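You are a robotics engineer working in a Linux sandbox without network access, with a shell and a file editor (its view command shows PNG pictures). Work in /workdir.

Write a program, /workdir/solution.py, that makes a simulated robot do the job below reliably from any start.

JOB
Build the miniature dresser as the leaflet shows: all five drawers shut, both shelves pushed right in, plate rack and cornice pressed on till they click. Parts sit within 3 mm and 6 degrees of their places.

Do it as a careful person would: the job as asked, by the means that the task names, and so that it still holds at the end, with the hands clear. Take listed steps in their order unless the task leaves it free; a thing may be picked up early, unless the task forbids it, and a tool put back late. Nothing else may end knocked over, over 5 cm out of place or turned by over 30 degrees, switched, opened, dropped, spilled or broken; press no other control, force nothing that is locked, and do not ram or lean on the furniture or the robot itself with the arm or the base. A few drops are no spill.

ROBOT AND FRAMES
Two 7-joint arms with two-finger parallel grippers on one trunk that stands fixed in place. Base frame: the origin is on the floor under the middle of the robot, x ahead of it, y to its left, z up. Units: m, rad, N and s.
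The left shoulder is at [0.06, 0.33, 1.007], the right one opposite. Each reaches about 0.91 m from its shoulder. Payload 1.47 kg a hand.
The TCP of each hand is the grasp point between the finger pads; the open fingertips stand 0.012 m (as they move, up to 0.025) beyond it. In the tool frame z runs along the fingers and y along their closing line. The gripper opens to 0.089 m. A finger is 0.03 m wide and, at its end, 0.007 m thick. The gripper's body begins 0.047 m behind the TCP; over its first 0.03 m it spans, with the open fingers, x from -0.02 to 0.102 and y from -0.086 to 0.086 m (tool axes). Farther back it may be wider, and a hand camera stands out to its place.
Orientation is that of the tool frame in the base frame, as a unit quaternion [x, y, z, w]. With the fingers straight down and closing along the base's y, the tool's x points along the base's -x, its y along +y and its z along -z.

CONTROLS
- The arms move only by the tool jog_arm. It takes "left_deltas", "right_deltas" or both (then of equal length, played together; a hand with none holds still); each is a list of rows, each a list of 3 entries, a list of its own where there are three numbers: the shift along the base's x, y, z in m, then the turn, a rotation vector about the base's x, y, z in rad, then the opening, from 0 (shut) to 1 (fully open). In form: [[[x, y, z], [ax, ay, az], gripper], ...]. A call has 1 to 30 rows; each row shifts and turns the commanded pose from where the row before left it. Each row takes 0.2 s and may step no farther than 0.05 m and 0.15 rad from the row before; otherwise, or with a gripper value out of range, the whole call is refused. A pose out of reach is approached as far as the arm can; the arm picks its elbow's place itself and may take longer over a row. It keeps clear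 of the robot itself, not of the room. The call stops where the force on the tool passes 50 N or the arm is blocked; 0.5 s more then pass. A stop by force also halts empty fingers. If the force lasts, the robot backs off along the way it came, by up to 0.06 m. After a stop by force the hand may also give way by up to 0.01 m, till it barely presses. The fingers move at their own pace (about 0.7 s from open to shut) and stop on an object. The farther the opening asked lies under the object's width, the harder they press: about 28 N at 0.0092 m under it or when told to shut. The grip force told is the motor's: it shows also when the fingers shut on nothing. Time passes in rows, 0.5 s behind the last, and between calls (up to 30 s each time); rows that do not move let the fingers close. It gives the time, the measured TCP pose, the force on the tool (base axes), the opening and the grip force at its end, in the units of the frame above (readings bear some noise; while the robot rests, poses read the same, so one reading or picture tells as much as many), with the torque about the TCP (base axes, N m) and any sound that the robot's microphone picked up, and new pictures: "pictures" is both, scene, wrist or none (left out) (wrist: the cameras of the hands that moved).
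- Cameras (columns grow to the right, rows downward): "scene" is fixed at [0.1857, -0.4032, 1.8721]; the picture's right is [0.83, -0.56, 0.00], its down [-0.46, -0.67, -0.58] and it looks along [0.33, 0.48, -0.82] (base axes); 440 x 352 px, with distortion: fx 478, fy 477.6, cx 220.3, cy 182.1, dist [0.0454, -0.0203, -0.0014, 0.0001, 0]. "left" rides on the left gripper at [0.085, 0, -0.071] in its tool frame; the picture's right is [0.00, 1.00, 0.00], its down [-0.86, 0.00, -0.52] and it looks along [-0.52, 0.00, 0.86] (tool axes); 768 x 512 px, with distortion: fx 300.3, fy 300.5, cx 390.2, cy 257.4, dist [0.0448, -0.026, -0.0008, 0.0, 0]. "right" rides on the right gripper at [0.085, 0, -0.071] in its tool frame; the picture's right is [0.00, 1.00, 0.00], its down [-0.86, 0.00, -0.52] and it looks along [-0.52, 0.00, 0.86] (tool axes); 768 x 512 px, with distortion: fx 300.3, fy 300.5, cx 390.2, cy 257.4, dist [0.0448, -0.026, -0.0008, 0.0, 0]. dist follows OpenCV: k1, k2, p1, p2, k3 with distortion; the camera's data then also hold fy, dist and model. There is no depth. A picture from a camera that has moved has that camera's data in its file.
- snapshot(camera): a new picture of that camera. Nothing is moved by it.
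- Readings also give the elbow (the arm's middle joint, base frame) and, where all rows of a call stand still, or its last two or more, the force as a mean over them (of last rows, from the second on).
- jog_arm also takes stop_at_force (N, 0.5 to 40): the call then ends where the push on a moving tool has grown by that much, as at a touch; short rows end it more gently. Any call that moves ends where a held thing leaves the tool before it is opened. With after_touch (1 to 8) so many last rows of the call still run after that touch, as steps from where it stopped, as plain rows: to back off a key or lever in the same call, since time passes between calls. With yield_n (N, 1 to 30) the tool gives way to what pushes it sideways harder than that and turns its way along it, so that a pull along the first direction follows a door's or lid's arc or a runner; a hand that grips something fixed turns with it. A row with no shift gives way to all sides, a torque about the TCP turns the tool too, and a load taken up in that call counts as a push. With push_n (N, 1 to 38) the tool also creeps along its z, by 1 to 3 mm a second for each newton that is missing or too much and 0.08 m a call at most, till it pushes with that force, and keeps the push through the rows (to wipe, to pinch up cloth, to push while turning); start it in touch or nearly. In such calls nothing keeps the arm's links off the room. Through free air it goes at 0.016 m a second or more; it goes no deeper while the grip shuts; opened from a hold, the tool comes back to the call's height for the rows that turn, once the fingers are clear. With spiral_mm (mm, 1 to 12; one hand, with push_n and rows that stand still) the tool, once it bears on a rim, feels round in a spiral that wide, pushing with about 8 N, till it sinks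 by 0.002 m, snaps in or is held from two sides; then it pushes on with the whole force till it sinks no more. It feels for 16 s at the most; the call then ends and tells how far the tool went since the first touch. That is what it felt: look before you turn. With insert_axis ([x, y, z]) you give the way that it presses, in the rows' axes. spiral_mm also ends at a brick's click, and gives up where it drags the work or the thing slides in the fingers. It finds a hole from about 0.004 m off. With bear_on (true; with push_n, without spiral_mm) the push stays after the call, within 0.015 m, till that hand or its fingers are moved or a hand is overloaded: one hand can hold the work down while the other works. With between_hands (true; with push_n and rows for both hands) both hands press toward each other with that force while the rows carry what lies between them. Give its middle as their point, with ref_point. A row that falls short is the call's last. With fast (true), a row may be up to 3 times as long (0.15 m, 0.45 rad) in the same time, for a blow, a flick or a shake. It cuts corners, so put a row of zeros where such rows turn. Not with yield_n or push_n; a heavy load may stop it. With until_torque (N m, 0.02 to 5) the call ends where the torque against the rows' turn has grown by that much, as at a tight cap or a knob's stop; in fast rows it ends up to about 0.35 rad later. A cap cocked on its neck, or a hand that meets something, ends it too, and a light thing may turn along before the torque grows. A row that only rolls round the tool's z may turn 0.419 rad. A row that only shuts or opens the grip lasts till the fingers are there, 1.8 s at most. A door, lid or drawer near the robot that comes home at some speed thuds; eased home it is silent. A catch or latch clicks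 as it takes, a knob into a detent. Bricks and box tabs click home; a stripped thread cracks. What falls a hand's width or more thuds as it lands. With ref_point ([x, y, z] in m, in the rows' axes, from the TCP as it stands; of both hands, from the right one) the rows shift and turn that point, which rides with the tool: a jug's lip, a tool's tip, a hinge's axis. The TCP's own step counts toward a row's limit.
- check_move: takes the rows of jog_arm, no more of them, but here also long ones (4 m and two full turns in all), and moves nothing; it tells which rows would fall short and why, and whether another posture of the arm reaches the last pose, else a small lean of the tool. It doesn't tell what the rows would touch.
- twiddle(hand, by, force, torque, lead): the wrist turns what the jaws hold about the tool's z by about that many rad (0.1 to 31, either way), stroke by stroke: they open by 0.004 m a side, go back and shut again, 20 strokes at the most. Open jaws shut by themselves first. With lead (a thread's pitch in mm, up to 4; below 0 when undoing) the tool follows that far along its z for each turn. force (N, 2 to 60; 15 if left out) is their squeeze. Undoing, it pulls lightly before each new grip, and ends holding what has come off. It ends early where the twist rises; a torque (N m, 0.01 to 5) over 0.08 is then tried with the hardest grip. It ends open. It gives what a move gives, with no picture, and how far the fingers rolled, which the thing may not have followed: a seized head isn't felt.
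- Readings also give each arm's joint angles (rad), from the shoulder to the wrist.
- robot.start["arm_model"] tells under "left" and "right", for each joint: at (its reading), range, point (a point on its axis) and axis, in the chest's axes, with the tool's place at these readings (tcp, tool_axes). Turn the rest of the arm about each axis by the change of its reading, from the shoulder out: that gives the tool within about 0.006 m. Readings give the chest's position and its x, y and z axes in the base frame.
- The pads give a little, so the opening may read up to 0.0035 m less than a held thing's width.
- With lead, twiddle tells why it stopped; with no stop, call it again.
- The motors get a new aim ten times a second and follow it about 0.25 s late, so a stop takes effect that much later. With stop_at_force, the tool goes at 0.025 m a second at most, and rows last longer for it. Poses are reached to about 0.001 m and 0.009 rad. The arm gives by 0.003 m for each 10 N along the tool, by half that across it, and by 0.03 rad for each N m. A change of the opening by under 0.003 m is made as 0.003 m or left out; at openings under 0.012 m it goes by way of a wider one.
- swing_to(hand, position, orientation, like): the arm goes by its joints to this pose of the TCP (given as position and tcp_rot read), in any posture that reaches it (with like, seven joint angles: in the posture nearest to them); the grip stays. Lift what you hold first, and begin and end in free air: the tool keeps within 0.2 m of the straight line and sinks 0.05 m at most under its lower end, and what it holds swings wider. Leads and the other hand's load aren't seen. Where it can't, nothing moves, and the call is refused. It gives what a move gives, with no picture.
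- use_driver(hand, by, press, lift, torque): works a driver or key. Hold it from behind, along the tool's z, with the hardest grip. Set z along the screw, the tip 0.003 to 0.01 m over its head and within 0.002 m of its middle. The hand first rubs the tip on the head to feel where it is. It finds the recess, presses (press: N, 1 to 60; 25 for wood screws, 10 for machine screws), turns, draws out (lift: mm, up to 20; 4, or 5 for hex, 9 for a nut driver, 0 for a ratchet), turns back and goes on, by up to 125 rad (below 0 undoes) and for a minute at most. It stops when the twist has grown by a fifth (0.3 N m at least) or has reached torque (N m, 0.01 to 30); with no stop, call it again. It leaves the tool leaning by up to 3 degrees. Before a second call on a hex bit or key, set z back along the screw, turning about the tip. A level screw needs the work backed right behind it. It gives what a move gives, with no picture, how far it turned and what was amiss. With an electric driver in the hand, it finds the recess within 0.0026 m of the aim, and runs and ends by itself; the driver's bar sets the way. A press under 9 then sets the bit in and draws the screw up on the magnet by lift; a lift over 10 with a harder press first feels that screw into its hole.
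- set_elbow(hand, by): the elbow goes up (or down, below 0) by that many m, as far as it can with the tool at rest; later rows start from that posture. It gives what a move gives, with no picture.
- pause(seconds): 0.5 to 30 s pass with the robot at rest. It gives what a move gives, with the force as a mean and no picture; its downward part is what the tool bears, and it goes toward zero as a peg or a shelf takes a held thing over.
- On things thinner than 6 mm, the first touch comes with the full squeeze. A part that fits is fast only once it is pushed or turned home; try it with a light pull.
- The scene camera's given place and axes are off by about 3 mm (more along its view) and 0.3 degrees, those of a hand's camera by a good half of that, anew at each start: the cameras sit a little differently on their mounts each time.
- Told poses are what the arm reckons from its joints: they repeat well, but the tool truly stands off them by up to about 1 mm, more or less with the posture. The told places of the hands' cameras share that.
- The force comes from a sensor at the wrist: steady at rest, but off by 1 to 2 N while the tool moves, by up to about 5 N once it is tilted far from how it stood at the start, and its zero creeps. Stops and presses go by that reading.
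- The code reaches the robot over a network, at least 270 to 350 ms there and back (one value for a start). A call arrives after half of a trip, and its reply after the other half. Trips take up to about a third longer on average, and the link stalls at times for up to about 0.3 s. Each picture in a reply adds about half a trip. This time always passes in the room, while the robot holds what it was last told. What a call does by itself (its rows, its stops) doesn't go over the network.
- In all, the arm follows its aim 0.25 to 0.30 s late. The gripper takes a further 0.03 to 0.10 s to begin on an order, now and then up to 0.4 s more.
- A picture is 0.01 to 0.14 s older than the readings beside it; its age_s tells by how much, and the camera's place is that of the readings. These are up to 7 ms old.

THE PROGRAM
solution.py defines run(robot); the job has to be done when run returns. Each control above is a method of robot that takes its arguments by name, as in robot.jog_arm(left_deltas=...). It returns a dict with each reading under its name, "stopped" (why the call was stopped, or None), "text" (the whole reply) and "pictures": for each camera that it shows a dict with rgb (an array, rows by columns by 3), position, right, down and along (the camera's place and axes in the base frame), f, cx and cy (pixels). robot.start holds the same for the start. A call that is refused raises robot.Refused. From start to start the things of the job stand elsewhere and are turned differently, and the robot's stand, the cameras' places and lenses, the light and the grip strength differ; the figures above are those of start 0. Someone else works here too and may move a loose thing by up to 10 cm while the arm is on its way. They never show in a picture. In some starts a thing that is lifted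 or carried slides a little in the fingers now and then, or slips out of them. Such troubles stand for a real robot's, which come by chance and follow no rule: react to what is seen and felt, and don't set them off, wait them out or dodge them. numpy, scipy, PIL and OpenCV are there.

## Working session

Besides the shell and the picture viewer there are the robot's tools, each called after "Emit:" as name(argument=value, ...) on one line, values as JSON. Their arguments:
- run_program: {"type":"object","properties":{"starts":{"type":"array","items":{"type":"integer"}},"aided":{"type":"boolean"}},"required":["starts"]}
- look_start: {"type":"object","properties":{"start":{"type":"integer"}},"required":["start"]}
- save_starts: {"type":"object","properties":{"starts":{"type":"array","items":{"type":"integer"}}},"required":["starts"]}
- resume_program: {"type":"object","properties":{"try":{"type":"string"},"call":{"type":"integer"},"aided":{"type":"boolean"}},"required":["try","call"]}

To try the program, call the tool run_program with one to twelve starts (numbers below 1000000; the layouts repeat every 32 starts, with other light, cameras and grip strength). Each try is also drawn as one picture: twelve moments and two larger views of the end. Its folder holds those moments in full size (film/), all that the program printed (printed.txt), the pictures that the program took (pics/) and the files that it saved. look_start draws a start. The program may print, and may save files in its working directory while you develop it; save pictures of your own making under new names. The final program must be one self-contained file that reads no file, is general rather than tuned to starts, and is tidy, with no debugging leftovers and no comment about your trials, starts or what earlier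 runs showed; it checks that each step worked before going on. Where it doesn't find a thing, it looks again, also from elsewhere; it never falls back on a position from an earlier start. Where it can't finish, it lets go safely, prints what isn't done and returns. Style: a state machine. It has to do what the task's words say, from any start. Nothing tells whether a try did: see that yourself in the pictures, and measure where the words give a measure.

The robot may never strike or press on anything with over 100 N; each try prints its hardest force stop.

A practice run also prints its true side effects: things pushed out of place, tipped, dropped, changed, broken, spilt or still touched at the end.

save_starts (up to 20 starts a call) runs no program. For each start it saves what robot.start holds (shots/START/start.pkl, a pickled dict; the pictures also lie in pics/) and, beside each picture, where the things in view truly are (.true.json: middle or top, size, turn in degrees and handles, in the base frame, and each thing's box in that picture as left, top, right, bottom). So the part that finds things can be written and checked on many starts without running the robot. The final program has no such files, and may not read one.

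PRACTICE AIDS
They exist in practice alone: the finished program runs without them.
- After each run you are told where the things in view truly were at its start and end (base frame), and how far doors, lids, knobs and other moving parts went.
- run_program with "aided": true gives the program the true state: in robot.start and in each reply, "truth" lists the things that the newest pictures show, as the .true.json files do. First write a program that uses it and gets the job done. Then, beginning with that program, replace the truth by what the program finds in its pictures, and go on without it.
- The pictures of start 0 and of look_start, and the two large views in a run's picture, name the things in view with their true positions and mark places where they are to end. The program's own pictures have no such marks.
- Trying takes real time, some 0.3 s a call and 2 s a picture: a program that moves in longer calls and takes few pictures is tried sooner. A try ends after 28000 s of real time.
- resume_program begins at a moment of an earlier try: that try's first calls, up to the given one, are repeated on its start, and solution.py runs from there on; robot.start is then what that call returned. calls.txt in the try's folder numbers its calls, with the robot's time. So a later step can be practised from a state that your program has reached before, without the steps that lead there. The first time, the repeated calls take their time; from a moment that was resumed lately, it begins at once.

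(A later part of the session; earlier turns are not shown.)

```bash
cd /workdir; cat src/80_choose.py
```

```text
# ---------------------------------------------------------------- choosing grips and places

BACK, LIFT = 0.045, 0.04
WIDER = np.array([6, 10, 16]) * MM
# For each kind, how far out of its slot it is lined up, and how far out it may be let go (mm).
STAND_OFF = {WIDE: 50, SMALL: 50, SHELF: 32, RACK: 12, CORNICE: 12}
LET_GO = {WIDE: (12, 17, 21), SMALL: (12, 17, 21), SHELF: (0, 6), RACK: (0,), CORNICE: (0,)}
# The room that the dresser takes, with what the fingers need about it and in front of it.
ZONE = Blocks.of((-82, 82, -112, 42, 0, 60))
# Where the left hand easily gets at the dresser's front and the right hand at its side.
HANDY = upright(0.61, 0.07, TABLE_TOP, -125 * DEG)


def by_cost(options):
    return sorted(options, key=lambda option: option.cost)


def changed(option, **changes):
    return SimpleNamespace(**{**vars(option), **changes})


def cheapest(options, key, count=1):
    """The options in the order of their costs, but only so many of those that have the same key."""
    met = collections.Counter()
    for option in by_cost(options):
        met[key(option)] += 1
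        if met[key(option)] <= count:
            yield option


def hand_room(obstacles, tools, openings):
    """The gap between the obstacles and the hand, for each tool pose at its opening."""
    room, mm = np.zeros(len(tools)), np.rint(np.broadcast_to(openings, len(tools)) / MM).astype(int)
    for opening in np.unique(mm):
        centres, radii = hand_balls(opening)
        room[mm == opening] = obstacles.clearance(placed(tools[mm == opening], centres), radii, 0.008)
    return room


def with_room(options, others, own, least=1.6 * MM):
    """The options in which the closed hand clears the other things all the way, and the open hand the part too.

    Each gets the opening that leaves the most room, and costs the more the less room there is.
    """
    if not options:
        return []
    tools, widths = np.array([option.tool for option in options]), np.array([option.width for option in options])
    room = hand_room(others, tools, widths)
    for end in (0, -1):
        kept = np.flatnonzero(room > least)
        carried = np.reshape([options[i].carried[end] for i in kept], (-1, 4, 4))
        room[kept] = np.minimum(room[kept], hand_room(others, carried, widths[kept]))
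    kept = np.flatnonzero(room > least)
    opened = np.array([np.min([hand_room(others + own, tools[kept] @ shift(z=-back), widths[kept] + more)
                               for back in (0, 0.02, BACK)], 0) for more in WIDER])
    return [changed(options[i], opening=widths[i] + more, cost=options[i].cost + 400 * max(0, 0.006 - free))
            for i, more, free in zip(kept, WIDER[opened.argmax(0)], np.minimum(room[kept], opened.max(0))) if free > least]


def looks_over_table(tool):
    return apply(tool, MOUNT[:3, 3])[2] > TABLE_TOP + 0.015


def pick_at(grip, tool, width, carried, slant, cost, sink=0.0):
    """A pick: the fingers close on such a width at the tool's pose, or lower by sink, and then go through the carried poses."""
    return SimpleNamespace(grip=grip, tool=tool, width=width, carried=carried, slant=slant, cost=cost, sink=sink,
                           tools=[tool @ shift(z=-BACK), tool, *carried])


def grazes(part, bench):
    """Picks for a shelf that lies upside down. Its back edge is so low that the fingers close with their tips pressed on what it lies on."""
    if part.kind is not SHELF or part.T[2, 2] > -0.85:
        return
    corners = apply(part.T, SHELF.corners)
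    for along, side in itertools.product(np.arange(-3, 4) * 0.012, (1, -1)):
        R = axes(-EZ, unit(part.T[:3, 1] * (1, 1, 0)) * side)
        reach = corners @ R[:, 1]
        width = np.ptp(reach)
        spot = corners.mean(0) + R[:, 1] * (reach.min() + width / 2 - reach.mean()) + R[:, 0] * along
        floor = bench[2, 3] + PLATE * (HOLDERS.at(bench).distance(np.array([(*spot[:2], bench[2, 3] + PLATE / 2)])).min() < 0)
        tool = pose((*spot[:2], floor + tip(width)), R)
        grip = SimpleNamespace(T=inv(part.T) @ tool, width=width, slant=(1, round(width / MM), 0.0, side), cost=20 * abs(along))
        yield pick_at(grip, moved(tool, EZ * 4 * MM), width, [moved(tool, EZ * LIFT)], grip.slant, grip.cost, 6.5 * MM)


def scoops(part):
    """Picks for a rack that lies on its face, whose back panel the hand can't take level because of the table.

    The fingers close slantwise over an edge of the panel. As they rise, the rack tips up about its far edge until it lies flat
    between them. The steeper they come, the more they tend to push it away instead.
    """
    if part.kind is not RACK or part.T[2, 1] < 0.9:
        return
    for grip in (grip for grip in RACK.grips if grip.width < 4 * MM and abs(grip.T[2, 2]) > 0.3):
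        inward = EZ * np.sign(grip.T[2, 2])
        near, far = (np.array([0, y, 48 + along * inward[2]]) * MM for y, along in ((12.5, -48), (-14, 48)))
        depth = ((apply(grip.T, [(x, 0, tip(grip.width)) for x in (-0.014, 0.014)]) - near) @ inward).max()
        axis = np.cross(EY, inward)

        def slanted(angle):
            width = (grip.width + depth * np.sin(angle)) / np.cos(angle)
            return turned_about(moved(grip.T, EY * (width - grip.width) / 2), near, axis * angle), width
        for angle, cost in zip(np.array([25, 35, 45, 53]) * DEG, (0.4, 0.7, 1.5, 5)) if 8 * MM < depth < 24 * MM else ():
            tool, width = slanted(angle)
            arc = [part.T @ turned_about(slanted(angle * (1 - share))[0], far, axis * angle * share) for share in (0.33, 0.67, 1)]
            yield pick_at(grip, part.T @ tool, width, [*arc, moved(arc[-1], EZ * LIFT)], (*grip.slant, angle), grip.cost + cost)


def leaning(azimuth, slant, roll):
    """The axes of a tool that points down, leaning toward an azimuth, rolled from closing level (degrees)."""
    return (turn(EZ * azimuth * DEG) @ turn(EY * (180 - slant) * DEG) @ turn(EZ * roll * DEG))[:3, :3]


def fingertips(spot, R, way, width):
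    """The tool pose, with these axes, in which the fingertips meet a face at a spot as they move along a way."""
    corners = box(-0.014, 0.014, -width / 2 - 0.006, width / 2 + 0.006, tip(width), tip(width)) @ R.T
    return pose(spot - corners[corners @ way > (corners @ way).max() - 0.5 * MM].mean(0), R)


def meetings(part, first, second, bench):
    """Poses of a part in which the left hand and the right one, at these grips, come from their own sides."""
    a, b = -first[:3, 2], -second[:3, 2]
    own = pose(R=axes(a + b + 1e-3 * first[:3, 0], a - b).T) @ pose(-part.shape.centre)
    spots = itertools.product(bench[0, 3] + np.array([0.1, 0.16]), (-0.15, -0.05, 0.05, 0.15, 0.25), TABLE_TOP + np.array([0.13, 0.19, 0.26]))
    turns = [turn(EZ * yaw * DEG) @ turn(EX * roll * DEG) @ turn(-EY * pitch * DEG)
             for yaw in (-35, 0, 35) for roll in (-35, 0, 35) for pitch in range(0, 360, 30)]
    return np.array([pose(spot) @ T @ own for spot in spots for T in turns])


class Chooser(Observer):
    """Chooses where things go, and by which hand and grip.

    An aim holds the poses through which a part goes to where it is let go. A pick and a drop are a grip with the
    tool's poses for taking the part and for following an aim. The hideout is where the dresser stood when a part couldn't be found.
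    """

    def __init__(self, robot):
        super().__init__(robot)
        self.last_site, self.bad_sites, self.hideout, self.shoved = HANDY, [], None, []

    @property
    def keep_clear(self):
        return sum((part.needs for part in self.parts), Blocks())

    def escapes(self, part):
        """A few of the shortest level shifts that bring a part out from under the leaflet without its meeting anything else."""
        leaflet, (centres, radii) = LEAFLET.blocks.at(self.leaflet.T), part.kind.balls
        others = self.fixtures + self.blocks_of([part])

        def room(obstacles, shifts):
            return obstacles.clearance(apply(part.T, centres) + np.array(shifts)[:, None], radii).min()

        def frees(by):
            return room(leaflet, by + np.outer(np.arange(1, 7) * 0.02, EZ)) > 5 * MM and room(others, np.linspace(0, by, 8) + EZ * 2 * MM) > least
        least = min(3 * MM, room(others, [EZ * 2 * MM]) - 0.5 * MM)
        if frees(np.zeros(3)):
            return []
        found = (next(filter(frees, np.outer(np.arange(1, 11) * 0.01, level(azimuth * DEG))), None) for azimuth in range(0, 360, 30))
        return sorted((by for by in found if by is not None), key=lambda by: np.linalg.norm(by) + by[0] / 2)[:3]

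    def picks(self, part, skip=()):
        options = [pick_at(grip, tool, grip.width, [moved(tool, EZ * LIFT)], grip.slant, grip.cost + 0.5 * (1 + tool[2, 2]))
                   for grip in part.kind.grips for tool in [part.T @ grip.T] if tool[2, 2] < 0.1 and looks_over_table(tool)]
        options += [*scoops(part), *grazes(part, self.bench.T)]
        options = [pick_at(o.grip, o.tool, o.width, [moved(T, by + EZ * MM) for T in (o.tool, *o.carried)], o.slant, o.cost, o.sink)
                   for by in self.escapes(part) for o in options] or options
        options = with_room(options, self.room + self.blocks_of([part, *skip]), part.kind.blocks.at(part.T))
        return [changed(option, cost=option.cost + 1.5 * part.failed_grips.count(option.slant)) for option in options]

    def drops(self, part, aims, grips, least=1.6 * MM):
        found, others = [], self.room + self.blocks_of([part])
        for number, aim in enumerate(aims):
            options = []
            for grip in grips:
                tools = [T @ grip.T for T in aim.poses]
                if tools[-1][2, 2] < 0.2 and looks_over_table(tools[-1]) and aim.dislike(grip.T) < np.inf:
                    options.append(SimpleNamespace(grip=grip, aim=aim, tool=tools[-1], width=grip.width, carried=tools[:-1],
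                                                   slant=(grip.slant, number), cost=aim.cost + aim.dislike(grip.T),
                                                   tools=[*tools, tools[-1] @ shift(z=-BACK)]))
            found += with_room(options, others, part.kind.blocks.at(aim.poses[-1]), least)
        return list(cheapest(found, lambda drop: id(drop.grip)))

    def reachable(self, hand, options, skip):
        """The options that an arm can follow, with its strain added to their costs. Of many options, one of each slant is tried."""
        planner, key = self.planner(hand, skip=skip), id if len(options) < 200 else lambda option: option.slant
        strain = {key(option): planner.postures(option.tools)[2].min(initial=np.inf) for option in cheapest(options, key)}
        return [changed(option, hand=hand, cost=option.cost + strain[key(option)]) for option in options if strain[key(option)] < np.inf]

    def with_way(self, option, *skip):
        """The option with the arm's way through it, or None."""
        way = self.planner(option.hand, skip=skip).best(option.tools)
        return way and changed(option, way=way, cost=option.cost + 0.3 * way.cost)

    def holds(self, part, skip=()):
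        """The picks that are within reach; for a part that is held, the one that it is held by."""
        if part.hand:
            grip = SimpleNamespace(T=inv(part.T), width=part.pinched, slant=None, cost=0.0)
            return [SimpleNamespace(grip=grip, hand=self.holder(part), slant=None, cost=0.0, opening=part.pinched + WIDER[1])]
        picks = self.picks(part, skip)
        return [pick for hand in self.hands for pick in self.reachable(hand, picks, [part, *skip])]

    def direct(self, part, holds, aims):
        """The best move of a part to one of the aims by one hand, or None."""
        moves = []
        for hand in self.hands:
            own = {id(hold.grip): hold for hold in cheapest((hold for hold in holds if hold.hand is hand), lambda hold: id(hold.grip))}
            drops = self.drops(part, aims, [hold.grip for hold in own.values()], (0.4 if part.hand else 1.6) * MM)
            awkward = 1.5 * (hand is self.rig.right and part.kind in DRAWERS and aims[0].slot is not None)
            moves += [SimpleNamespace(pick=own[id(drop.grip)], drop=drop, meeting=None, cost=own[id(drop.grip)].cost + drop.cost + awkward)
                      for drop in self.reachable(hand, drops, [part])]
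        tried = (self.worked_out(part, move) for move in cheapest(moves, lambda move: (move.pick.hand, move.pick.slant)))
        return min(itertools.islice(filter(None, tried), 5), key=lambda move: move.cost, default=None)

    def worked_out(self, part, move):
        """The move with the arms' ways, or None."""
        pick, drop = move.pick if part.hand else self.with_way(move.pick, part), self.with_way(move.drop, part)
        return pick and drop and changed(move, pick=pick, drop=drop, cost=move.cost + pick.cost - move.pick.cost + drop.cost - move.drop.cost)

    def relayed(self, part, holds, aims):
        """The best move of a part to one of the aims in which one hand gives it to the other, or None."""
        def place(option):
            return (option.slant, *np.rint(option.grip.T[:3, 3] / 0.015))

        drops, moves = self.drops(part, aims, part.kind.grips), []
        for giver in self.hands:
            gives = list(cheapest((hold for hold in holds if hold.hand is giver), place))
            takes = list(cheapest(self.reachable(self.rig.other(giver), drops, [part]), place)) if gives else []
            if takes:
                moves += self.pairs(part, gives, takes)
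        for move in itertools.islice(cheapest(moves, lambda move: (move.pick.slant, move.drop.grip.slant)), 20):
            move = self.worked_out(part, move)
            meeting = move and self.meeting(part, move)
            if meeting:
                return changed(move, meeting=meeting)
        return None

    def pairs(self, part, gives, takes):
        """Moves made of a pick and a drop whose hands fit on the part together."""
        A, B = (np.array([option.grip.T for option in side]) for side in (gives, takes))
        tips, bodies = (np.linalg.norm(placed(A, [EZ * z]) - placed(B, [EZ * z])[:, 0], axis=2) for z in (0.01, -0.12))
        cost = np.add.outer([give.cost for give in gives], [take.cost + take.grip.cost for take in takes]) + 20 * np.maximum(0, 0.2 - bodies)
        cost[(tips < 0.25 * part.shape.half.max() + 0.015) | (bodies < 0.13)] = np.inf
        moves = []
        for i in np.argsort(cost.min(1))[:60]:
            give = gives[i]
            giver = sum((hand_shape(width).at(A[i] @ shift(z=-back), 1 * MM) for width, back in (
                (give.grip.width, 0), (give.grip.width + WIDER[1], 0), (give.grip.width + WIDER[1], BACK))), Blocks())
            options = [SimpleNamespace(drop=takes[j], pick=give, tool=B[j], width=takes[j].grip.width, carried=[B[j]], cost=cost[i, j])
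                       for j in np.argsort(cost[i])[:200 if len(gives) < 5 else 25] if cost[i, j] < np.inf]
            moves += with_room(options, giver, part.kind.blocks)
< truncated lines 253-258 >
...), self.bench.T)
        cost = 8 * (poses[:, 2, 3] - TABLE_TOP) + 0.5 * (1 - poses[:, 2, 2])
        for hand, grip in sides:
            tools = poses @ grip.T
            arm = tools[:, :3, 3] - 0.27 * tools[:, :3, 2] - hand.arm.shoulder
            length = np.linalg.norm(arm, axis=1)
            cost += ((length - 0.5) / 0.12) ** 2 + 1 - (arm * tools[:, :3, 2]).sum(1) / length + 3 * np.maximum(0, tools[:, 2, 2])
        poses, obstacles, found = poses[np.argsort(cost)[:400]], self.room + self.blocks_of([part]), []
        for (centres, radii), T in ((part.kind.balls, np.eye(4)), *((hand_balls(round(grip.width / MM) + 10), grip.T @ shift(z=-back))
                                                                  for _, grip in sides for back in (0, BACK))):
            poses = poses[obstacles.clearance(placed(poses @ T, centres), radii, 0.03) > 0.022]
        for T in poses[:60]:
            first = self.planner(giver, skip=[part], mate=Blocks()).best([T @ give.T, T @ give.T @ shift(z=-BACK)])
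            mate = first and giver.blocks(first.first) + giver.blocks(first.last)
            second = first and self.planner(taker, skip=[part], mate=mate).best([T @ take.T @ shift(z=-BACK), T @ take.T], move.drop.way.first)
            if second:
                found.append(SimpleNamespace(giving=first, taking=second, cost=first.cost + second.cost + 8 * T[2, 3]))
            if len(found) == 8:
                break
        return min(found, key=lambda meeting: meeting.cost, default=None)

    def slot_aims(self, slot):
        """What is pressed on is best held deeply, from above, at its middle. What slides in has to have the camera in front of it."""
        def dislike(grip):
            if slot.pressed:
                return 1 + grip[2, 2] + 20 * abs(grip[0, 3]) + 300 * max(0, grip[2, 3] - slot.kind.shape.high[2] - 0.015)
            return 3 * max(0, 0.4 - grip[1, 2]) if apply(grip, MOUNT[:3, 3])[1] < -0.015 else np.inf

        start = STAND_OFF[slot.kind] * MM
        hover = moved(slot.out(start + 0.02), EZ * (0.0 if slot.kind is SHELF else 0.02))
        return [SimpleNamespace(poses=[self.dresser.T @ T for T in (hover, slot.out(start), slot.out(left * MM))],
                                slot=slot, left=left * MM, cost=left / 12, dislike=dislike) for left in LET_GO[slot.kind]]

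    def table_aim(self, T, cost=0.0):
        return SimpleNamespace(poses=[moved(T, EZ * LIFT), T], slot=None, cost=cost, dislike=lambda grip: 0.0)

    def spot_aims(self, part, site, rests=None):
        """Aims at free places on the table. The first ones leave the part turned most nearly as it is needed."""
        rests = rests or part.kind.rests[1 if part.kind is RACK else 0:]
        grid = np.array(list(itertools.product(np.arange(0.046, 0.29, 0.034), np.arange(-0.83, -0.07, 0.035))))
        points = part.shape.centre + part.shape.half * np.array(list(itertools.product((-1, 0, 1), repeat=3)))
        taken = self.fixtures + self.blocks_of([part]) + self.keep_clear + (Blocks() if part is self.dresser else ZONE.at(site))
        aims = []
        for rest, yaw in itertools.product(rests, np.arange(-90, 270, 45) * DEG):
            poses = np.array([self.bench.T @ upright(x, y, 0, yaw) @ rest for x, y in grid])
            spots = placed(poses, points)
            room = np.where(self.over_table(spots, 0.02).all(1), taken.clearance(spots, np.zeros(len(points)), 0.07), 0)
            cost = (40 * (0.07 - room) + 4 * np.linalg.norm(poses[:, :2, 3] - HANDY[:2, 3], axis=1) + 0.5 * gap(poses[0], site)[1]
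                    + 3 * (1 - rest[2, 2]) + 2 * rest[2, 1] + 1.2 * ~self.over_table(spots, 0.045).all(1) + 100 * (room < 0.012))
            for T in part.old_places:
                cost += 6 * (np.linalg.norm(poses[:, :3, 3] - T[:3, 3], axis=1) < 0.04) * (gap(poses[0], T)[1] < 25 * DEG)
            order = np.argsort(cost)
            apart = np.sort(np.unique(grid[order, 1] // 0.14, return_index=True)[1])
            aims += [self.table_aim(poses[i], cost[i]) for i in order[apart[:3]] if cost[i] < 100]
        return by_cost(aims)

    def dump(self, part):
        """The way to bring a held part down to a free place with the tool upright, however the part then lies; or None."""
        hand, hanging = self.holder(part), pose(R=leaning(0, 0, 0)) @ part.T
        rest = moved(hanging, EZ * (2 * MM - min(apply(hanging, part.kind.corners)[:, 2].min(), -tip(0) - 2 * MM)))
        others, planner = self.fixtures + self.blocks_of([part]), self.planner(hand)
        paths = (np.array(aim.poses) @ inv(part.T) for aim in self.spot_aims(part, HANDY, [rest]))
        free = (tools for tools in paths if hand_room(others, tools, part.pinched + WIDER[1]).min() > 5 * MM)
        return next(filter(None, map(planner.best, free)), None)

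    def blockers(self, zone):
        """The loose parts that lie in a zone."""
        return [part for part in self.others(self.dresser) if not part.hand
                and zone.distance(apply(part.T, part.kind.balls[0])).min(initial=1) < 4 * MM]

    def clear_way_to(self, part):
        """Marks the room that a hand needs to take or to shove a part, so that its neighbours get moved out of it.

        Tells whether that may help.
        """
        part.tries, part.burden = part.tries + 1, 3 * part.burden
        if part.tries > 4:
            return False
        options = by_cost(self.holds(part, self.others(part)))[:300]
        if not options or part.tries > 3:
            options = [] if self.shoves(part) else self.shoves(part, self.others(part))
        if not options:
            return False
        crowding = hand_room(self.blocks_of([part]), np.array([option.tools[1] for option in options]), [option.opening for option in options])
        option = options[np.argmin([option.cost for option in options] - 100 * crowding)]
        swept = part.kind.bulk.at(moved(part.T, (option.tools[2] - option.tools[1])[:3, 3]))
        part.needs = sum((hand_shape(option.opening).at(T, 0.008) for T in option.tools), swept)
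        return True

    def shoves(self, part, skip=()):
        """The best few ways to push a lying part with the shut fingertips to where it has more room."""
        def worked_out(shove):
            T = fingertips(shove.spot, shove.R, shove.ahead, 0.0)
            tools = [moved(T, shove.ahead * ahead + EZ * up)
                     for ahead, up in ((-0.008, LIFT), (-0.008, 0), (shove.far, 0), (shove.far - 0.008, 0), (shove.far - 0.008, LIFT))]
            if hand_room(before, np.array(tools[:2]), 0.0).min() > 1 * MM and hand_room(during, between(tools[1:], 0.01), 0.0).min() > 1 * MM:
                yield from filter(None, (self.with_way(changed(shove, hand=hand, tools=tools), part, *skip) for hand in self.hands))

        beside = self.blocks_of([part, *skip])
        before, during = self.room + self.blocks_of(skip), self.room + beside
        weight, points, shoves = apply(part.T, part.kind.weight_point), apply(part.T, part.shape.points), []
        for far, azimuth in itertools.product((0.025, 0.05, 0.08), heading(part.T[:, 0]) / DEG + np.arange(0, 360, 30)):
            way = level(azimuth * DEG)
            room = np.array([(self.fixtures + beside).distance(points + by + EZ * MM).min(1) for by in np.linspace(0, far * way, 7)])
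            if (room < 0).mean(1).max() > (room[0] < 0).mean() + 0.01 or not self.over_table(weight + far * way, 0.04):
                continue
            faced = points[np.abs((points - weight) @ np.cross(EZ, way)) < 0.016]
            rear = weight + way * ((faced - weight) @ way).min()
            rear[2] = max(faced[:, 2].min(), self.bench.T[2, 3])
            stuck = not self.picks(part.at(moved(part.T, far * way)), [part, *skip])
            cost = 20 * far - 40 * min(0.05, room[-1].min()) + 5 * stuck + 3 * self.shoved.count(round(azimuth % 360 / 45))
            shoves += [SimpleNamespace(spot=rear + EZ * height * MM, R=leaning(azimuth + aside, slant, roll), ahead=way, far=far, opening=0.0,
                                       azimuth=azimuth, cost=cost + height / 5 + slant / 40 + abs(aside) / 90 + 0.5 * ((roll + aside) % 180 == 0))
                       for aside, slant in ((0, 0), (0, 20), (0, 40), (90, 15), (-90, 15), (90, 30), (-90, 30))
                       for height in (2.5, 7.5) for roll in (0, 90, 180, 270)]
        return list(itertools.islice(itertools.chain.from_iterable(map(worked_out, by_cost(shoves))), 8))

    def stands(self):
        return not self.dresser.hand and self.dresser.T[2, 2] > 0.998 and abs(self.dresser.T[2, 3] - self.bench.T[2, 3]) < 4 * MM

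    def site(self):
        """The best pose for the dresser; its own one or the one chosen last if that is good enough."""
        dresser, standing = self.dresser, self.stands()
        poses = [upright(x, y, self.bench.T[2, 3], yaw) for x in np.arange(0.56, 0.7, 0.015) for y in np.arange(0.0, 0.3, 0.02)
                 for yaw in np.arange(-145, -104, 10) * DEG]
        poses = np.array(poses + [dresser.T] * bool(standing))
        away = inv(HANDY) @ poses
        cost = (np.hypot(away[:, 0, 3], away[:, 1, 3]) / 0.045) ** 2 + (np.arctan2(away[:, 1, 0], away[:, 0, 0]) / (12 * DEG)) ** 2
        cost[-1] -= standing * (2 + 3 * len(self.fitted))
        cost -= 1.5 * (np.abs(poses - self.last_site).max((1, 2)) < 0.01)
        inside = np.array(list(itertools.product(np.linspace(-0.075, 0.075, 7), np.linspace(-0.105, 0.035, 7), [0.012])))
        spots = placed(poses, inside)
        cost += 100 * (self.fixtures.clearance(spots, np.zeros(len(inside))) < 0.004)
        cost += 100 * (self.keep_clear.clearance(placed(poses, dresser.kind.balls[0][::4]), dresser.kind.balls[1][::4]) < 0.008)
        front = placed(poses, [(-0.045, -0.075, 0), (0.045, -0.075, 0)])
        cost += 100 * ~self.over_table(front, 0).all(1) + 3 * ~self.over_table(front, 0.035).all(1)
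        for T in self.bad_sites:
            cost += 30 * (np.linalg.norm(poses[:, :3, 3] - T[:3, 3], axis=1) < 0.03)
        if self.hideout is not None:
            cost += 60 * (np.linalg.norm(poses[:, :3, 3] - self.hideout[:3, 3], axis=1) < 0.1)
        for part in self.others(dresser):
            if not part.hand:
                room = part.kind.bulk.at(part.T).clearance(spots, np.zeros(len(inside)), 0.1)
                cost += part.burden * ((room < 0.012) + np.maximum(0, 1 - room / (0.1 if part.kind is RACK else 0.04)) / 2)
        self.last_site = poses[cost.argmin()]
        return self.last_site

    def misfit(self, part, slot):
        """How far out of a slot a part is, how far aside from its way, and by what angle it is turned."""
        T = inv(self.dresser.T) @ self.where(part)
        off = apply(T, slot.nose) - apply(slot.seat, slot.nose)
        left = -off @ slot.way
        return left.max(), np.linalg.norm(off + np.outer(left, slot.way), axis=1).max(), gap(T, slot.seat)[1]

    def best_touch(self, hands, options, way, run_up, mate=None):
        """The best way to bring the fingertips along a way to a spot, or None.

        An option is a cost, the spot, the tool's axes and its opening, all in the dresser's frame.
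        """
        frame, found = self.dresser.T, []
        offsets = [EZ * up - way * back for up, back in ((0.01, run_up + 0.025), (0, run_up + 0.008), (0, 0))]
        touches = [SimpleNamespace(tools=[frame @ moved(T, by) for by in offsets], frame=frame, opening=width, cost=cost, slant=R.tobytes())
                   for cost, spot, R, width in options for T in [fingertips(spot, R, way, width)]]
        tools, openings = np.array([touch.tools for touch in touches]), np.array([touch.opening for touch in touches])
        for hand in hands:
            planner = self.planner(hand, mate=mate)
            room = np.min([hand_room(planner.obstacles, tools[:, i], openings) + allowed for i, allowed in enumerate((0, 0, 0.004))], 0)
            free = (changed(touch, cost=touch.cost + 150 * max(0, 0.008 - gap)) for touch, gap in zip(touches, room) if gap > 1 * MM)
            ways = ((touch, planner.best(touch.tools)) for touch in cheapest(free, lambda touch: touch.slant, 2))
            found += itertools.islice((changed(touch, hand=hand, way=way, cost=touch.cost + 0.5 * way.cost) for touch, way in ways if way), 10)
        return min(found, key=lambda touch: touch.cost, default=None)

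    def push(self, slot, hands):
        """The best way to push a drawer or a shelf home with the fingertips, or None."""
        top, out = slot.kind.shape.high[2], self.fitted[slot]
        options = [(abs(slant - 45) / 10, apply(slot.seat, (0, 0, min(0.6 * top, top - 7 * MM))), leaning(90, slant, roll), 0.014)
                   for slant in (30, 45, 60, 75) for roll in (0, 180)]
        self.fit(slot, None)
        push = self.best_touch(hands, options, slot.way, max(0, out))
        self.fit(slot, out)
        return push

    def on_top(self, hands, middle=0.0, mate=None, gripping=True):
        """The best way to grip the top of the rack or the cornice from front and back, or to set the fingertips on it; or None."""
        top = max(self.fitted, key=lambda slot: slot.seat[2, 3] + slot.kind.shape.high[2])
        bounds, depth = top.kind.shape, 0.012 * gripping
        width = 2 * bounds.half[1] if gripping else None
        spot = apply(top.out(self.fitted[top]), (0, bounds.centre[1] * gripping, bounds.high[2] - depth))
        options = [(slant / 40 + 30 * abs(x - middle), spot + EX * x, leaning(azimuth, slant, roll), width + WIDER[2] if width else 0.018)
                   for azimuth in (0, 180) for slant in (0, 15, 30, 45) for roll in (0, 180)
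                   for x in ((-0.04, -0.02, 0, 0.02, 0.04) if gripping else (0,))]
        touch = self.best_touch(hands, options, -EZ, depth, mate)
        return touch and changed(touch, width=width)

    def taken_by(self, option):
        """The room that an arm takes along a drop or a push."""
        hand, way = option.hand, option.way
        return sum((hand_shape(option.opening).at(T) for T in option.tools), hand.blocks(way.first) + hand.blocks(way.last))

    def brace(self, slot, work):
        """The best way for one hand to hold the dresser while the other does a drop or a push at a slot; or None.

        On the bare base the shut fingers bear. Once the rack is on, they grip the top.
        """
        hands, middle, mate = [self.rig.other(work.hand)], slot.seat[0, 3], self.taken_by(work).at(np.eye(4), 3 * MM)
        if any(other.pressed for other in self.fitted):
            return self.on_top(hands, middle, mate)
        options = [(slant / 40 + 20 * abs(x - middle), np.array([x, 0.004, BASE.shape.high[2]]), leaning(azimuth, slant, roll), 0.0)
                   for azimuth in range(-30, 211, 30) for slant in (20, 35, 50, 62) for roll in (0, 90, 180, 270)
                   for x in (-0.04, -0.02, 0, 0.02, 0.04)]
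        brace = self.best_touch(hands, options, -EZ, 0, mate)
        return brace and changed(brace, width=None)
```

```bash
cd /workdir; cat src/75_see.py; grep -n "failed_grips\|burden" src/*.py
```

```text
# ---------------------------------------------------------------- looking

# Ratings from which a part counts as seen, and what a doubtful place is marked down by.
SEEN, SURE, CERTAIN, DOUBT = 0.72, 0.95, 1.1, 0.14
DECIDED = 120
# Where a survey looks, on the table from its front left corner, and with which heading in degrees.
SURVEY = [(0.16, -0.13, 25), (0.12, -0.27, -45), (0.14, -0.4, 30), (0.13, -0.57, -45),
          (0.13, -0.5, 55), (0.3, -0.64, 10), (0.14, -0.74, 20)]
WORK_AREA = np.array([(0, -0.98, 0), (0.5, 0, 0)])


def sights(azimuth, slope, distance, leeway=40):
    """Ways to look at something, costing more the further they are from the given one (degrees and m)."""
    return [((azimuth + aside) * DEG, (slope + steeper) * DEG, distance * longer, abs(aside) / 30 + abs(steeper) / 15 + 4 * (longer - 1))
            for aside in range(-leeway, leeway + 1, 20) for steeper in (-10, 0, 10, 20) for longer in (1, 1.15, 1.35)]


def lays(kind):
    """How a part may lie, in stages from the usual to the odd.

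    Each comes with a rating that makes the stage needless, and with how many wrong places are worth trying.
    """
    def tilted(rest, angle, azimuth):
        T = turn(level(azimuth * DEG) * angle * DEG) @ rest
        return moved(T, -EZ * apply(T, kind.corners)[:, 2].min())

    def raised(rests, *heights):
        return [moved(rest, EZ * (TABLE_TOP + height * MM)) for rest in rests for height in heights]
    on_holder = {SHELF: (13,), RACK: (6,)}.get(kind, ())
    yield np.inf, 5, raised(kind.rests[:1], 0, *on_holder)
    yield SURE, 5, raised(kind.rests[1:], 0, 4, *on_holder * (kind is SHELF))
    yield SEEN + 0.06, 10, raised(kind.rests[:1], 4, 9, 13, 20, 26, 70) + raised(kind.rests[1:], 9, 13, 70)
    yield SEEN + 0.11, 6, raised(kind.rests, 160, 166) if kind in (SHELF, CORNICE) else []
    for angle in (20, 10, 30, 43):
        yield SEEN + 0.11, 24, raised([tilted(rest, angle, azimuth) for rest in kind.rests for azimuth in range(0, 360, 45)], 2)


def assembled(fitted):
    """The base with the parts of some slots, each so far out."""
    return functools.reduce(lambda kind, slot: kind.joined(slot.kind, slot.out(fitted[slot])), fitted, BASE)


class Observer(Mover):
    """Finds the table and the parts, and keeps track of them.

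    Fitted tells for each slot that has its part how far out that is. Done are the slots that have been checked.
    Ghosts are parts as they were believed to lie until a close look didn't show them.
    """

    def __init__(self, robot):
        super().__init__(robot)
        self.fitted, self.done, self.ghosts = {}, set(), []

    @property
    def dresser(self):
        return next((part for part in self.parts if part.plain is BASE), None)

    def fit(self, slot, out):
        """Takes the part of a slot as riding with the base, so far out; with None, as not being there."""
        self.fitted[slot] = out
        if out is None:
            del self.fitted[slot]
        if self.dresser:
            self.dresser.kind = assembled(self.fitted)
            self.dresser.shape = self.dresser.kind.shape

    def lose(self, part):
        if part is self.dresser:
            self.done.clear()
        super().lose(part)

    def missing(self, kind):
        return KIT[kind] - sum(part.plain is kind for part in self.parts) - sum(slot.kind is kind for slot in self.fitted)

    def others(self, part):
        return [other for other in self.parts if other is not part]

    def hiding(self, part):
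        return [*self.others(part), self.leaflet]

    def ghosts_of(self, part):
        return [ghost for ghost in self.ghosts
                if ghost.plain is part.plain and any(near(ghost.T, T, 4, 6) for T in (part.T, part.T @ part.twin))]

    def snap(self, hand):
        view = self.rig.snap(hand)
        found = table_tint(view, self.bench.T)
        hand.tints += [] if found is None else [found]
        view.table = np.median(hand.tints or [(-0.3, 0.06)], 0)
        return view

    def look(self, points, ways, skip=()):
        """A picture of the points by the best placed empty hand, or None if none gets there."""
        def choose():
            found = (self.vantage(hand, np.array(points), ways, skip) for hand in self.hands if not self.load(hand))
            return min(filter(None, found), key=lambda option: option.cost, default=None)
        option = self.arrive(choose)
        return option and self.snap(option.hand)

    def find_table(self, pictures):
        """Finds the table in one picture of each camera. Tells whether it did."""
        if not all([self.rig.calibrate(hand, pictures[hand.name]) for hand in self.hands]):
            return False
        views = [self.rig.view_of(pictures[hand.name], hand) for hand in self.hands] + [self.rig.view_of(pictures["scene"])]
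        relief = Relief(views, (0.55, -0.3), (0.95, 0.1), 0.72, 4 * MM)
        score, T = relief.candidates(BENCH.shape, moved(BENCH.rests[0], EZ * (TABLE_TOP - 0.028)), np.arange(-6, 7) * 0.5 * DEG, 1)[0]
        bench = Thing(BENCH.shape, T)
        refine([bench], views, [spread((5, 5, 1), (0, 0, 0.4))], wobble=2 * MM, reaches=(5, 4, 3, 2))
        if score > 0.4:
            self.furnish(bench.T, bench.T @ LEAFLET_NEAR[0])
        return score > 0.4

    def find_leaflet(self, views):
        """The leaflet's pose. Its printed columns fit too, so it is sought from several places."""
        trials = [Part(LEAFLET, self.bench.T @ T) for T in LEAFLET_NEAR]
        for trial in trials:
            for reach in (spread((30, 40, 0), (0, 0, 7)), spread((15, 18, 0), (0, 0, 2))):
                search(trial, views, reach, self.parts, 5000)
            refine([trial], views, [spread((5, 5, 0), (0, 0, 1))], self.parts, wobble=1 * MM)
        return max(trials, key=lambda trial: rating(trial, views, self.parts)).T

    def survey(self, aside):
        """Looks over the whole work area and at the dresser, with all headings turned aside by so many degrees."""
        self.unknown = Blocks.of((0, 450, -950, 0, 0, 115 if self.missing(RACK) else 72)).at(self.bench.T)
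        self.unknown = sum((LEAFLET.blocks.at(self.bench.T @ T, 0.03) for T in LEAFLET_NEAR[1:3]), self.unknown)
        try:
            views = [self.look(apply(self.bench.T, [(x, y, 0.01)]), sights(azimuth + aside, 60, 0.29)) for x, y, azimuth in SURVEY]
            if self.dresser and not self.dresser.hand:
                corners = apply(self.dresser.T, self.dresser.shape.corners())
                views += [self.look(corners, sights(azimuth + aside, 45, 0.25), [self.dresser]) for azimuth in (-60, 40)]
        finally:
            self.unknown = Blocks()
        views = list(filter(None, views))
        if len(views) < 3:
            raise Trouble("the table can't be looked over")
        refine([self.bench], views, [spread((5, 5, 0.5), (0, 0, 0.4))], self.parts, wobble=1 * MM, reaches=(8, 5, 3, 2))
        self.furnish(self.bench.T, self.find_leaflet(views))
        for view in views:
            self.notice(view)
        self.find(views, *apply(self.bench.T, WORK_AREA))
        self.gone.clear()

    def look_around(self, spot):
        """Looks for missing parts near where one was last; also for those that it may have knocked aside."""
        spot = np.append(spot[:2], TABLE_TOP)
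        self.unknown = Blocks([(pose(spot), (0.17, 0.17, 0.06), 0.0)])
        try:
            views = list(filter(None, [self.look([spot], sights(azimuth, 60, 0.27)) for azimuth in (40, -40)]))
        finally:
            self.unknown = Blocks()
        if views:
            for part in self.others(self.dresser):
                beside = not part.hand and part.kind.bulk.at(part.T).distance(spot[None]).min() < 0.06
                if beside and not any(self.track(part, view) for view in self.nearest(part, views)):
                    self.parts.remove(part)
            self.find(views, spot - 0.17, spot + 0.17, None if len(views) > 1 else 2)

    def nearest(self, part, views, count=4):
        points = apply(part.T, part.shape.corners())
        merits = [view.shows(points, [self.leaflet]).mean() ** 2 / np.linalg.norm(view.camera[:3, 3] - points.mean(0)) for view in views]
        return [views[i] for i in np.argsort(merits)[::-1][:count] if merits[i] > 0]

    def clashes(self, part, others, slack=3 * MM):
        """Whether a part would lie in another, in a fixture, in the air or off the table."""
        inside = apply(part.T, part.kind.balls[0])
        loose = sum((other.kind.bulk.at(self.where(other)) for other in others), Blocks())
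        borne = (loose + (HOLDERS + BENCH.blocks).at(self.bench.T)).distance(apply(part.T, part.shape.points)).min() < slack
        return ((loose + self.fixtures).distance(inside).min(1) < -0.5 * MM).mean() > 0.2 or not borne or not self.over_table(inside.mean(0), 0)

    def find(self, views, low, high, stages=None):
        """Adds the missing parts that the views show between two corners. Each ghost of a kind has its odd lays tried sooner."""
        relief, judged = Relief(views, low, high, 0.09), {kind: [] for kind in KIT}
        kinds = {kind: assembled(self.fitted) if kind is BASE else kind for kind in KIT}
        for stage in list(zip(*(lays(kind) for kind in kinds.values())))[:stages]:
            for plain, (enough, tries, rests) in zip(KIT, stage):
                best = self.best_apart(judged)
                own = [score for score, part in best if part.plain is plain]
                doubt = DOUBT * sum(ghost.plain is plain for ghost in self.ghosts)
                if len(own) < self.missing(plain) or min(own, default=np.inf) < enough + doubt:
                    sure = [part for score, part in best if score > SURE or part.shape.half[0] > kinds[plain].shape.half[0]]
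                    judged[plain] += self.judge(relief, plain, kinds[plain], rests, tries, self.parts + sure)
        found = [part for _, part in self.best_apart(judged)]
        self.parts += found
        for part in found:
            close = self.nearest(part, views)
            self.weigh_facing(part, close)
            refine([part], close, [lying(part, 1, 1)], self.others(part), wobble=0.7 * MM)
            self.settle(part)
            part.failed_grips = [slant for ghost in self.ghosts_of(part) for slant in ghost.failed_grips]

    def judge(self, relief, plain, kind, rests, tries, known):
        """Fits the likeliest places of a kind of part, and rates each.

        A drawer's plain sides fit too easily and count for less, as does the place of a ghost.
        """
        yaws = np.arange(0, 360, 3 if kind.shape.half[0] > 0.04 else 6) * DEG
        places = sorted((item for rest in rests for item in relief.candidates(kind.shape, rest, yaws, 8)), key=lambda item: -item[0])
        parts = (Part(kind, T) for score, T in places if score > 0.35)
        judged = []
        for part in itertools.islice((part for part in parts if not self.clashes(part, known, 7 * MM)), self.missing(plain) + tries):
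            part.plain, close = plain, self.nearest(part, relief.views)
            if close:
                search(part, close, lying(part, 3, (5, 5, 3)), known, 600)
                if kind.shape.half[0] > 0.05:
                    slide(part, close, known)
                pair = [part, part.at(part.T @ part.twin)]
                for one in pair:
                    refine([one], close, [lying(one, (3, 3, 2), (2, 2, 3))], known, wobble=0.7 * MM)
                handicap = DOUBT * ((plain in DRAWERS and part.T[2, 2] < 0.7) + len(self.ghosts_of(part)))
                judged.append(max(((rating(one, close, known) - handicap, one) for one in pair), key=lambda item: item[0]))
        return judged

    def best_apart(self, judged):
        """The best rated of the judged parts that can all be there together."""
        chosen = []
        for score, part in sorted(itertools.chain(*judged.values()), key=lambda item: -item[0]):
            wanted = sum(other.plain is part.plain for _, other in chosen) < self.missing(part.plain)
            if score > SEEN and wanted and not self.clashes(part, self.parts + [other for _, other in chosen]):
                chosen.append((score, part))
        return chosen

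    def squared(self, part):
        """A part's pose when levelled on the bare table or, if held, squared with the pads; None if it is far from that.

        A part that has nothing to lean on is levelled from further off.
        """
        if part.hand:
            closing = part.T[:3, np.abs(part.T[1, :3]).argmax()]
            square = turn(np.cross(closing * np.sign(closing[1]), EY)) @ part.T
            return square if near(square, part.T, 5, 2.5) else None
        rest = max(part.kind.rests, key=lambda rest: rest[2, :3] @ part.T[2, :3])
        square = upright(*apply(part.T, part.shape.centre)[:2], self.bench.T[2, 3], heading((part.T @ inv(rest))[:, 0])) @ rest
        standing = part.plain is BASE and rest is part.kind.rests[0]
        if standing:
            square[:2, 3] = part.T[:2, 3]
        off = np.abs(apply(square, part.kind.corners) - apply(part.T, part.kind.corners))[:, 2].max()
        if 3 * MM < off < 9 * MM and not standing:
            beside = [other for other in self.parts if other.hand or not near(other.T, part.T, 15, 180)]
            props = sum((other.kind.bulk.at(self.where(other)) for other in beside), self.fixtures)
            return square if props.distance(apply(square, part.shape.points)).min() > -1 * MM else None
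        return square if off < 9 * MM else None

    def settle(self, part):
        square = self.squared(part)
        part.T = part.T if square is None else square

    def leeway(self, part, mm, degrees):
        """The spreads of a part that may have slid and turned so far on the table or between the pads. The dresser may rock."""
        if self.squared(part) is None:
            return spread(mm, degrees)
        if part.hand:
            return lying(part, (mm, 0.7, mm), (0.15, degrees, 0.15))
        tilt = 0.7 if part.plain is BASE else 0.1
        return lying(part, (mm, mm, 1.0), (tilt, tilt, degrees))

    def weigh_facing(self, part, views):
        """Counts the views' votes on which way round a part is, and turns it if they tell against it or it would be sunk in the table."""
        sunk = [apply(self.where(part) @ T, part.kind.corners)[:, 2].min() < self.bench.T[2, 3] - 3.5 * MM for T in (np.eye(4), part.twin)]
        part.facing += DECIDED * (int(sunk[1]) - int(sunk[0]))
        by_knob = part.kind in DRAWERS and part.twin[1, 1] < 0
        if by_knob or part.facing < 3 * DECIDED:
            votes = knob_votes if by_knob else facing_votes
            part.facing = min(3 * DECIDED, part.facing + sum(votes(part, part.twin, view, self.hiding(part)) for view in views))
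        if part.facing < 0:
            part.T, part.facing = part.T @ part.twin, -part.facing

    def track(self, part, view, may_tilt=True):
        """Fits a known part to a view, searching ever wider as long as that rates clearly better. Tells whether it is there.

        A held part may also have swung round between the pads.
        """
        others, margin = self.hiding(part), 0.08 if part.hand else 0.03
        best, found, wide = SEEN - 0.05 - margin, None, self.leeway(part, 12, 12)
        stages = [(self.leeway(part, 1.5, 1), 0, 0), (self.leeway(part, 3.5, 3), 1200, 0), (wide, 4000, 0)]
        stages += [(spread(6, 8), 4000, 0)] * may_tilt + [(wide, 4000, swung) for swung in (20, -20, 40, -40, 60, -60) if part.hand]
        for reach, tries, swung in stages:
            if swung and best > SURE:
                break
            trial = part.at(turned_about(part.T, EZ * 0.01, EY * swung * DEG))
            if tries or part.plain is BASE:
                self.settle(trial)
            if tries:
                search(trial, [view], reach, others, tries)
            if tries and part.plain in (SHELF, CORNICE):
                refine([trial], [view], [reach / 1.5], others, reaches=(3, 2))
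                slide(trial, [view], others)
            refine([trial], [view], [reach / 1.5], others)
            score = rating(trial, [view], others)
            if score > best + margin:
                best, found = score, trial.T
            if best > CERTAIN + 0.05 * (not tries):
                break
        part.T = part.T if found is None else found
        return found is not None

    def follow(self, part, view):
        """Tracks a part and weighs its facing. One that doesn't show may be the other way round. Tells whether it is there."""
        believed = part.T
        if not self.track(part, view):
            part.T = believed @ part.twin
            if part.facing >= 3 * DECIDED or not self.track(part, view):
                part.T = believed
                return False
            part.facing = 0.0
        self.weigh_facing(part, [view])
        return True

    def tie(self, view, part):
        """Moves a view's camera, which may be off by a few mm, so that it shows a part where that is believed.

        Tells whether it then does.
        """
        seen, others = part.at(part.T), self.others(part)
        search(seen, [view], spread(4, 0.3), others, 2000)
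        refine([seen], [view], [spread(3, 0.3)], others)
        shown = rating(seen, [view], others) > SEEN
        if shown:
            view.camera = part.pose_in(view) @ inv(seen.pose_in(view)) @ view.camera
        return shown

    def notice(self, view, skip=()):
        """Forgets the lying parts that a view should show and doesn't."""
        for part in [part for part in self.parts if not part.hand and part not in skip]:
            votes = colour_votes(part, view, self.parts)
            in_sight = len(votes) > 300 and view.shows(apply(part.T, part.shape.corners())).mean() > 0.7
            if in_sight and votes.mean() < -0.45 and support(part, [view], self.parts, 2.0) < 0.35:
                self.lose(part)
src/70_work.py:15:        self.failed_grips, self.old_places = [], []
src/70_work.py:16:        self.burden, self.needs = 10 if kind is RACK else 3, Blocks()
src/75_see.py:191:            part.failed_grips = [slant for ghost in self.ghosts_of(part) for slant in ghost.failed_grips]
src/80_choose.py:170:        return [changed(option, cost=option.cost + 1.5 * part.failed_grips.count(option.slant)) for option in options]
src/80_choose.py:333:        part.tries, part.burden = part.tries + 1, 3 * part.burden
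src/80_choose.py:401:                cost += part.burden * ((room < 0.012) + np.maximum(0, 1 - room / (0.1 if part.kind is RACK else 0.04)) / 2)
src/85_handle.py:105:        part.failed_grips.append(pick.slant)
src/85_handle.py:108:            part.failed_grips.pop()
src/85_handle.py:127:        part.failed_grips.pop()
src/90_run.py:114:        wanted.sort(key=lambda part: gap(part.T, site)[0] + 0.1 * len(part.failed_grips) - part.T[2, 2])
```

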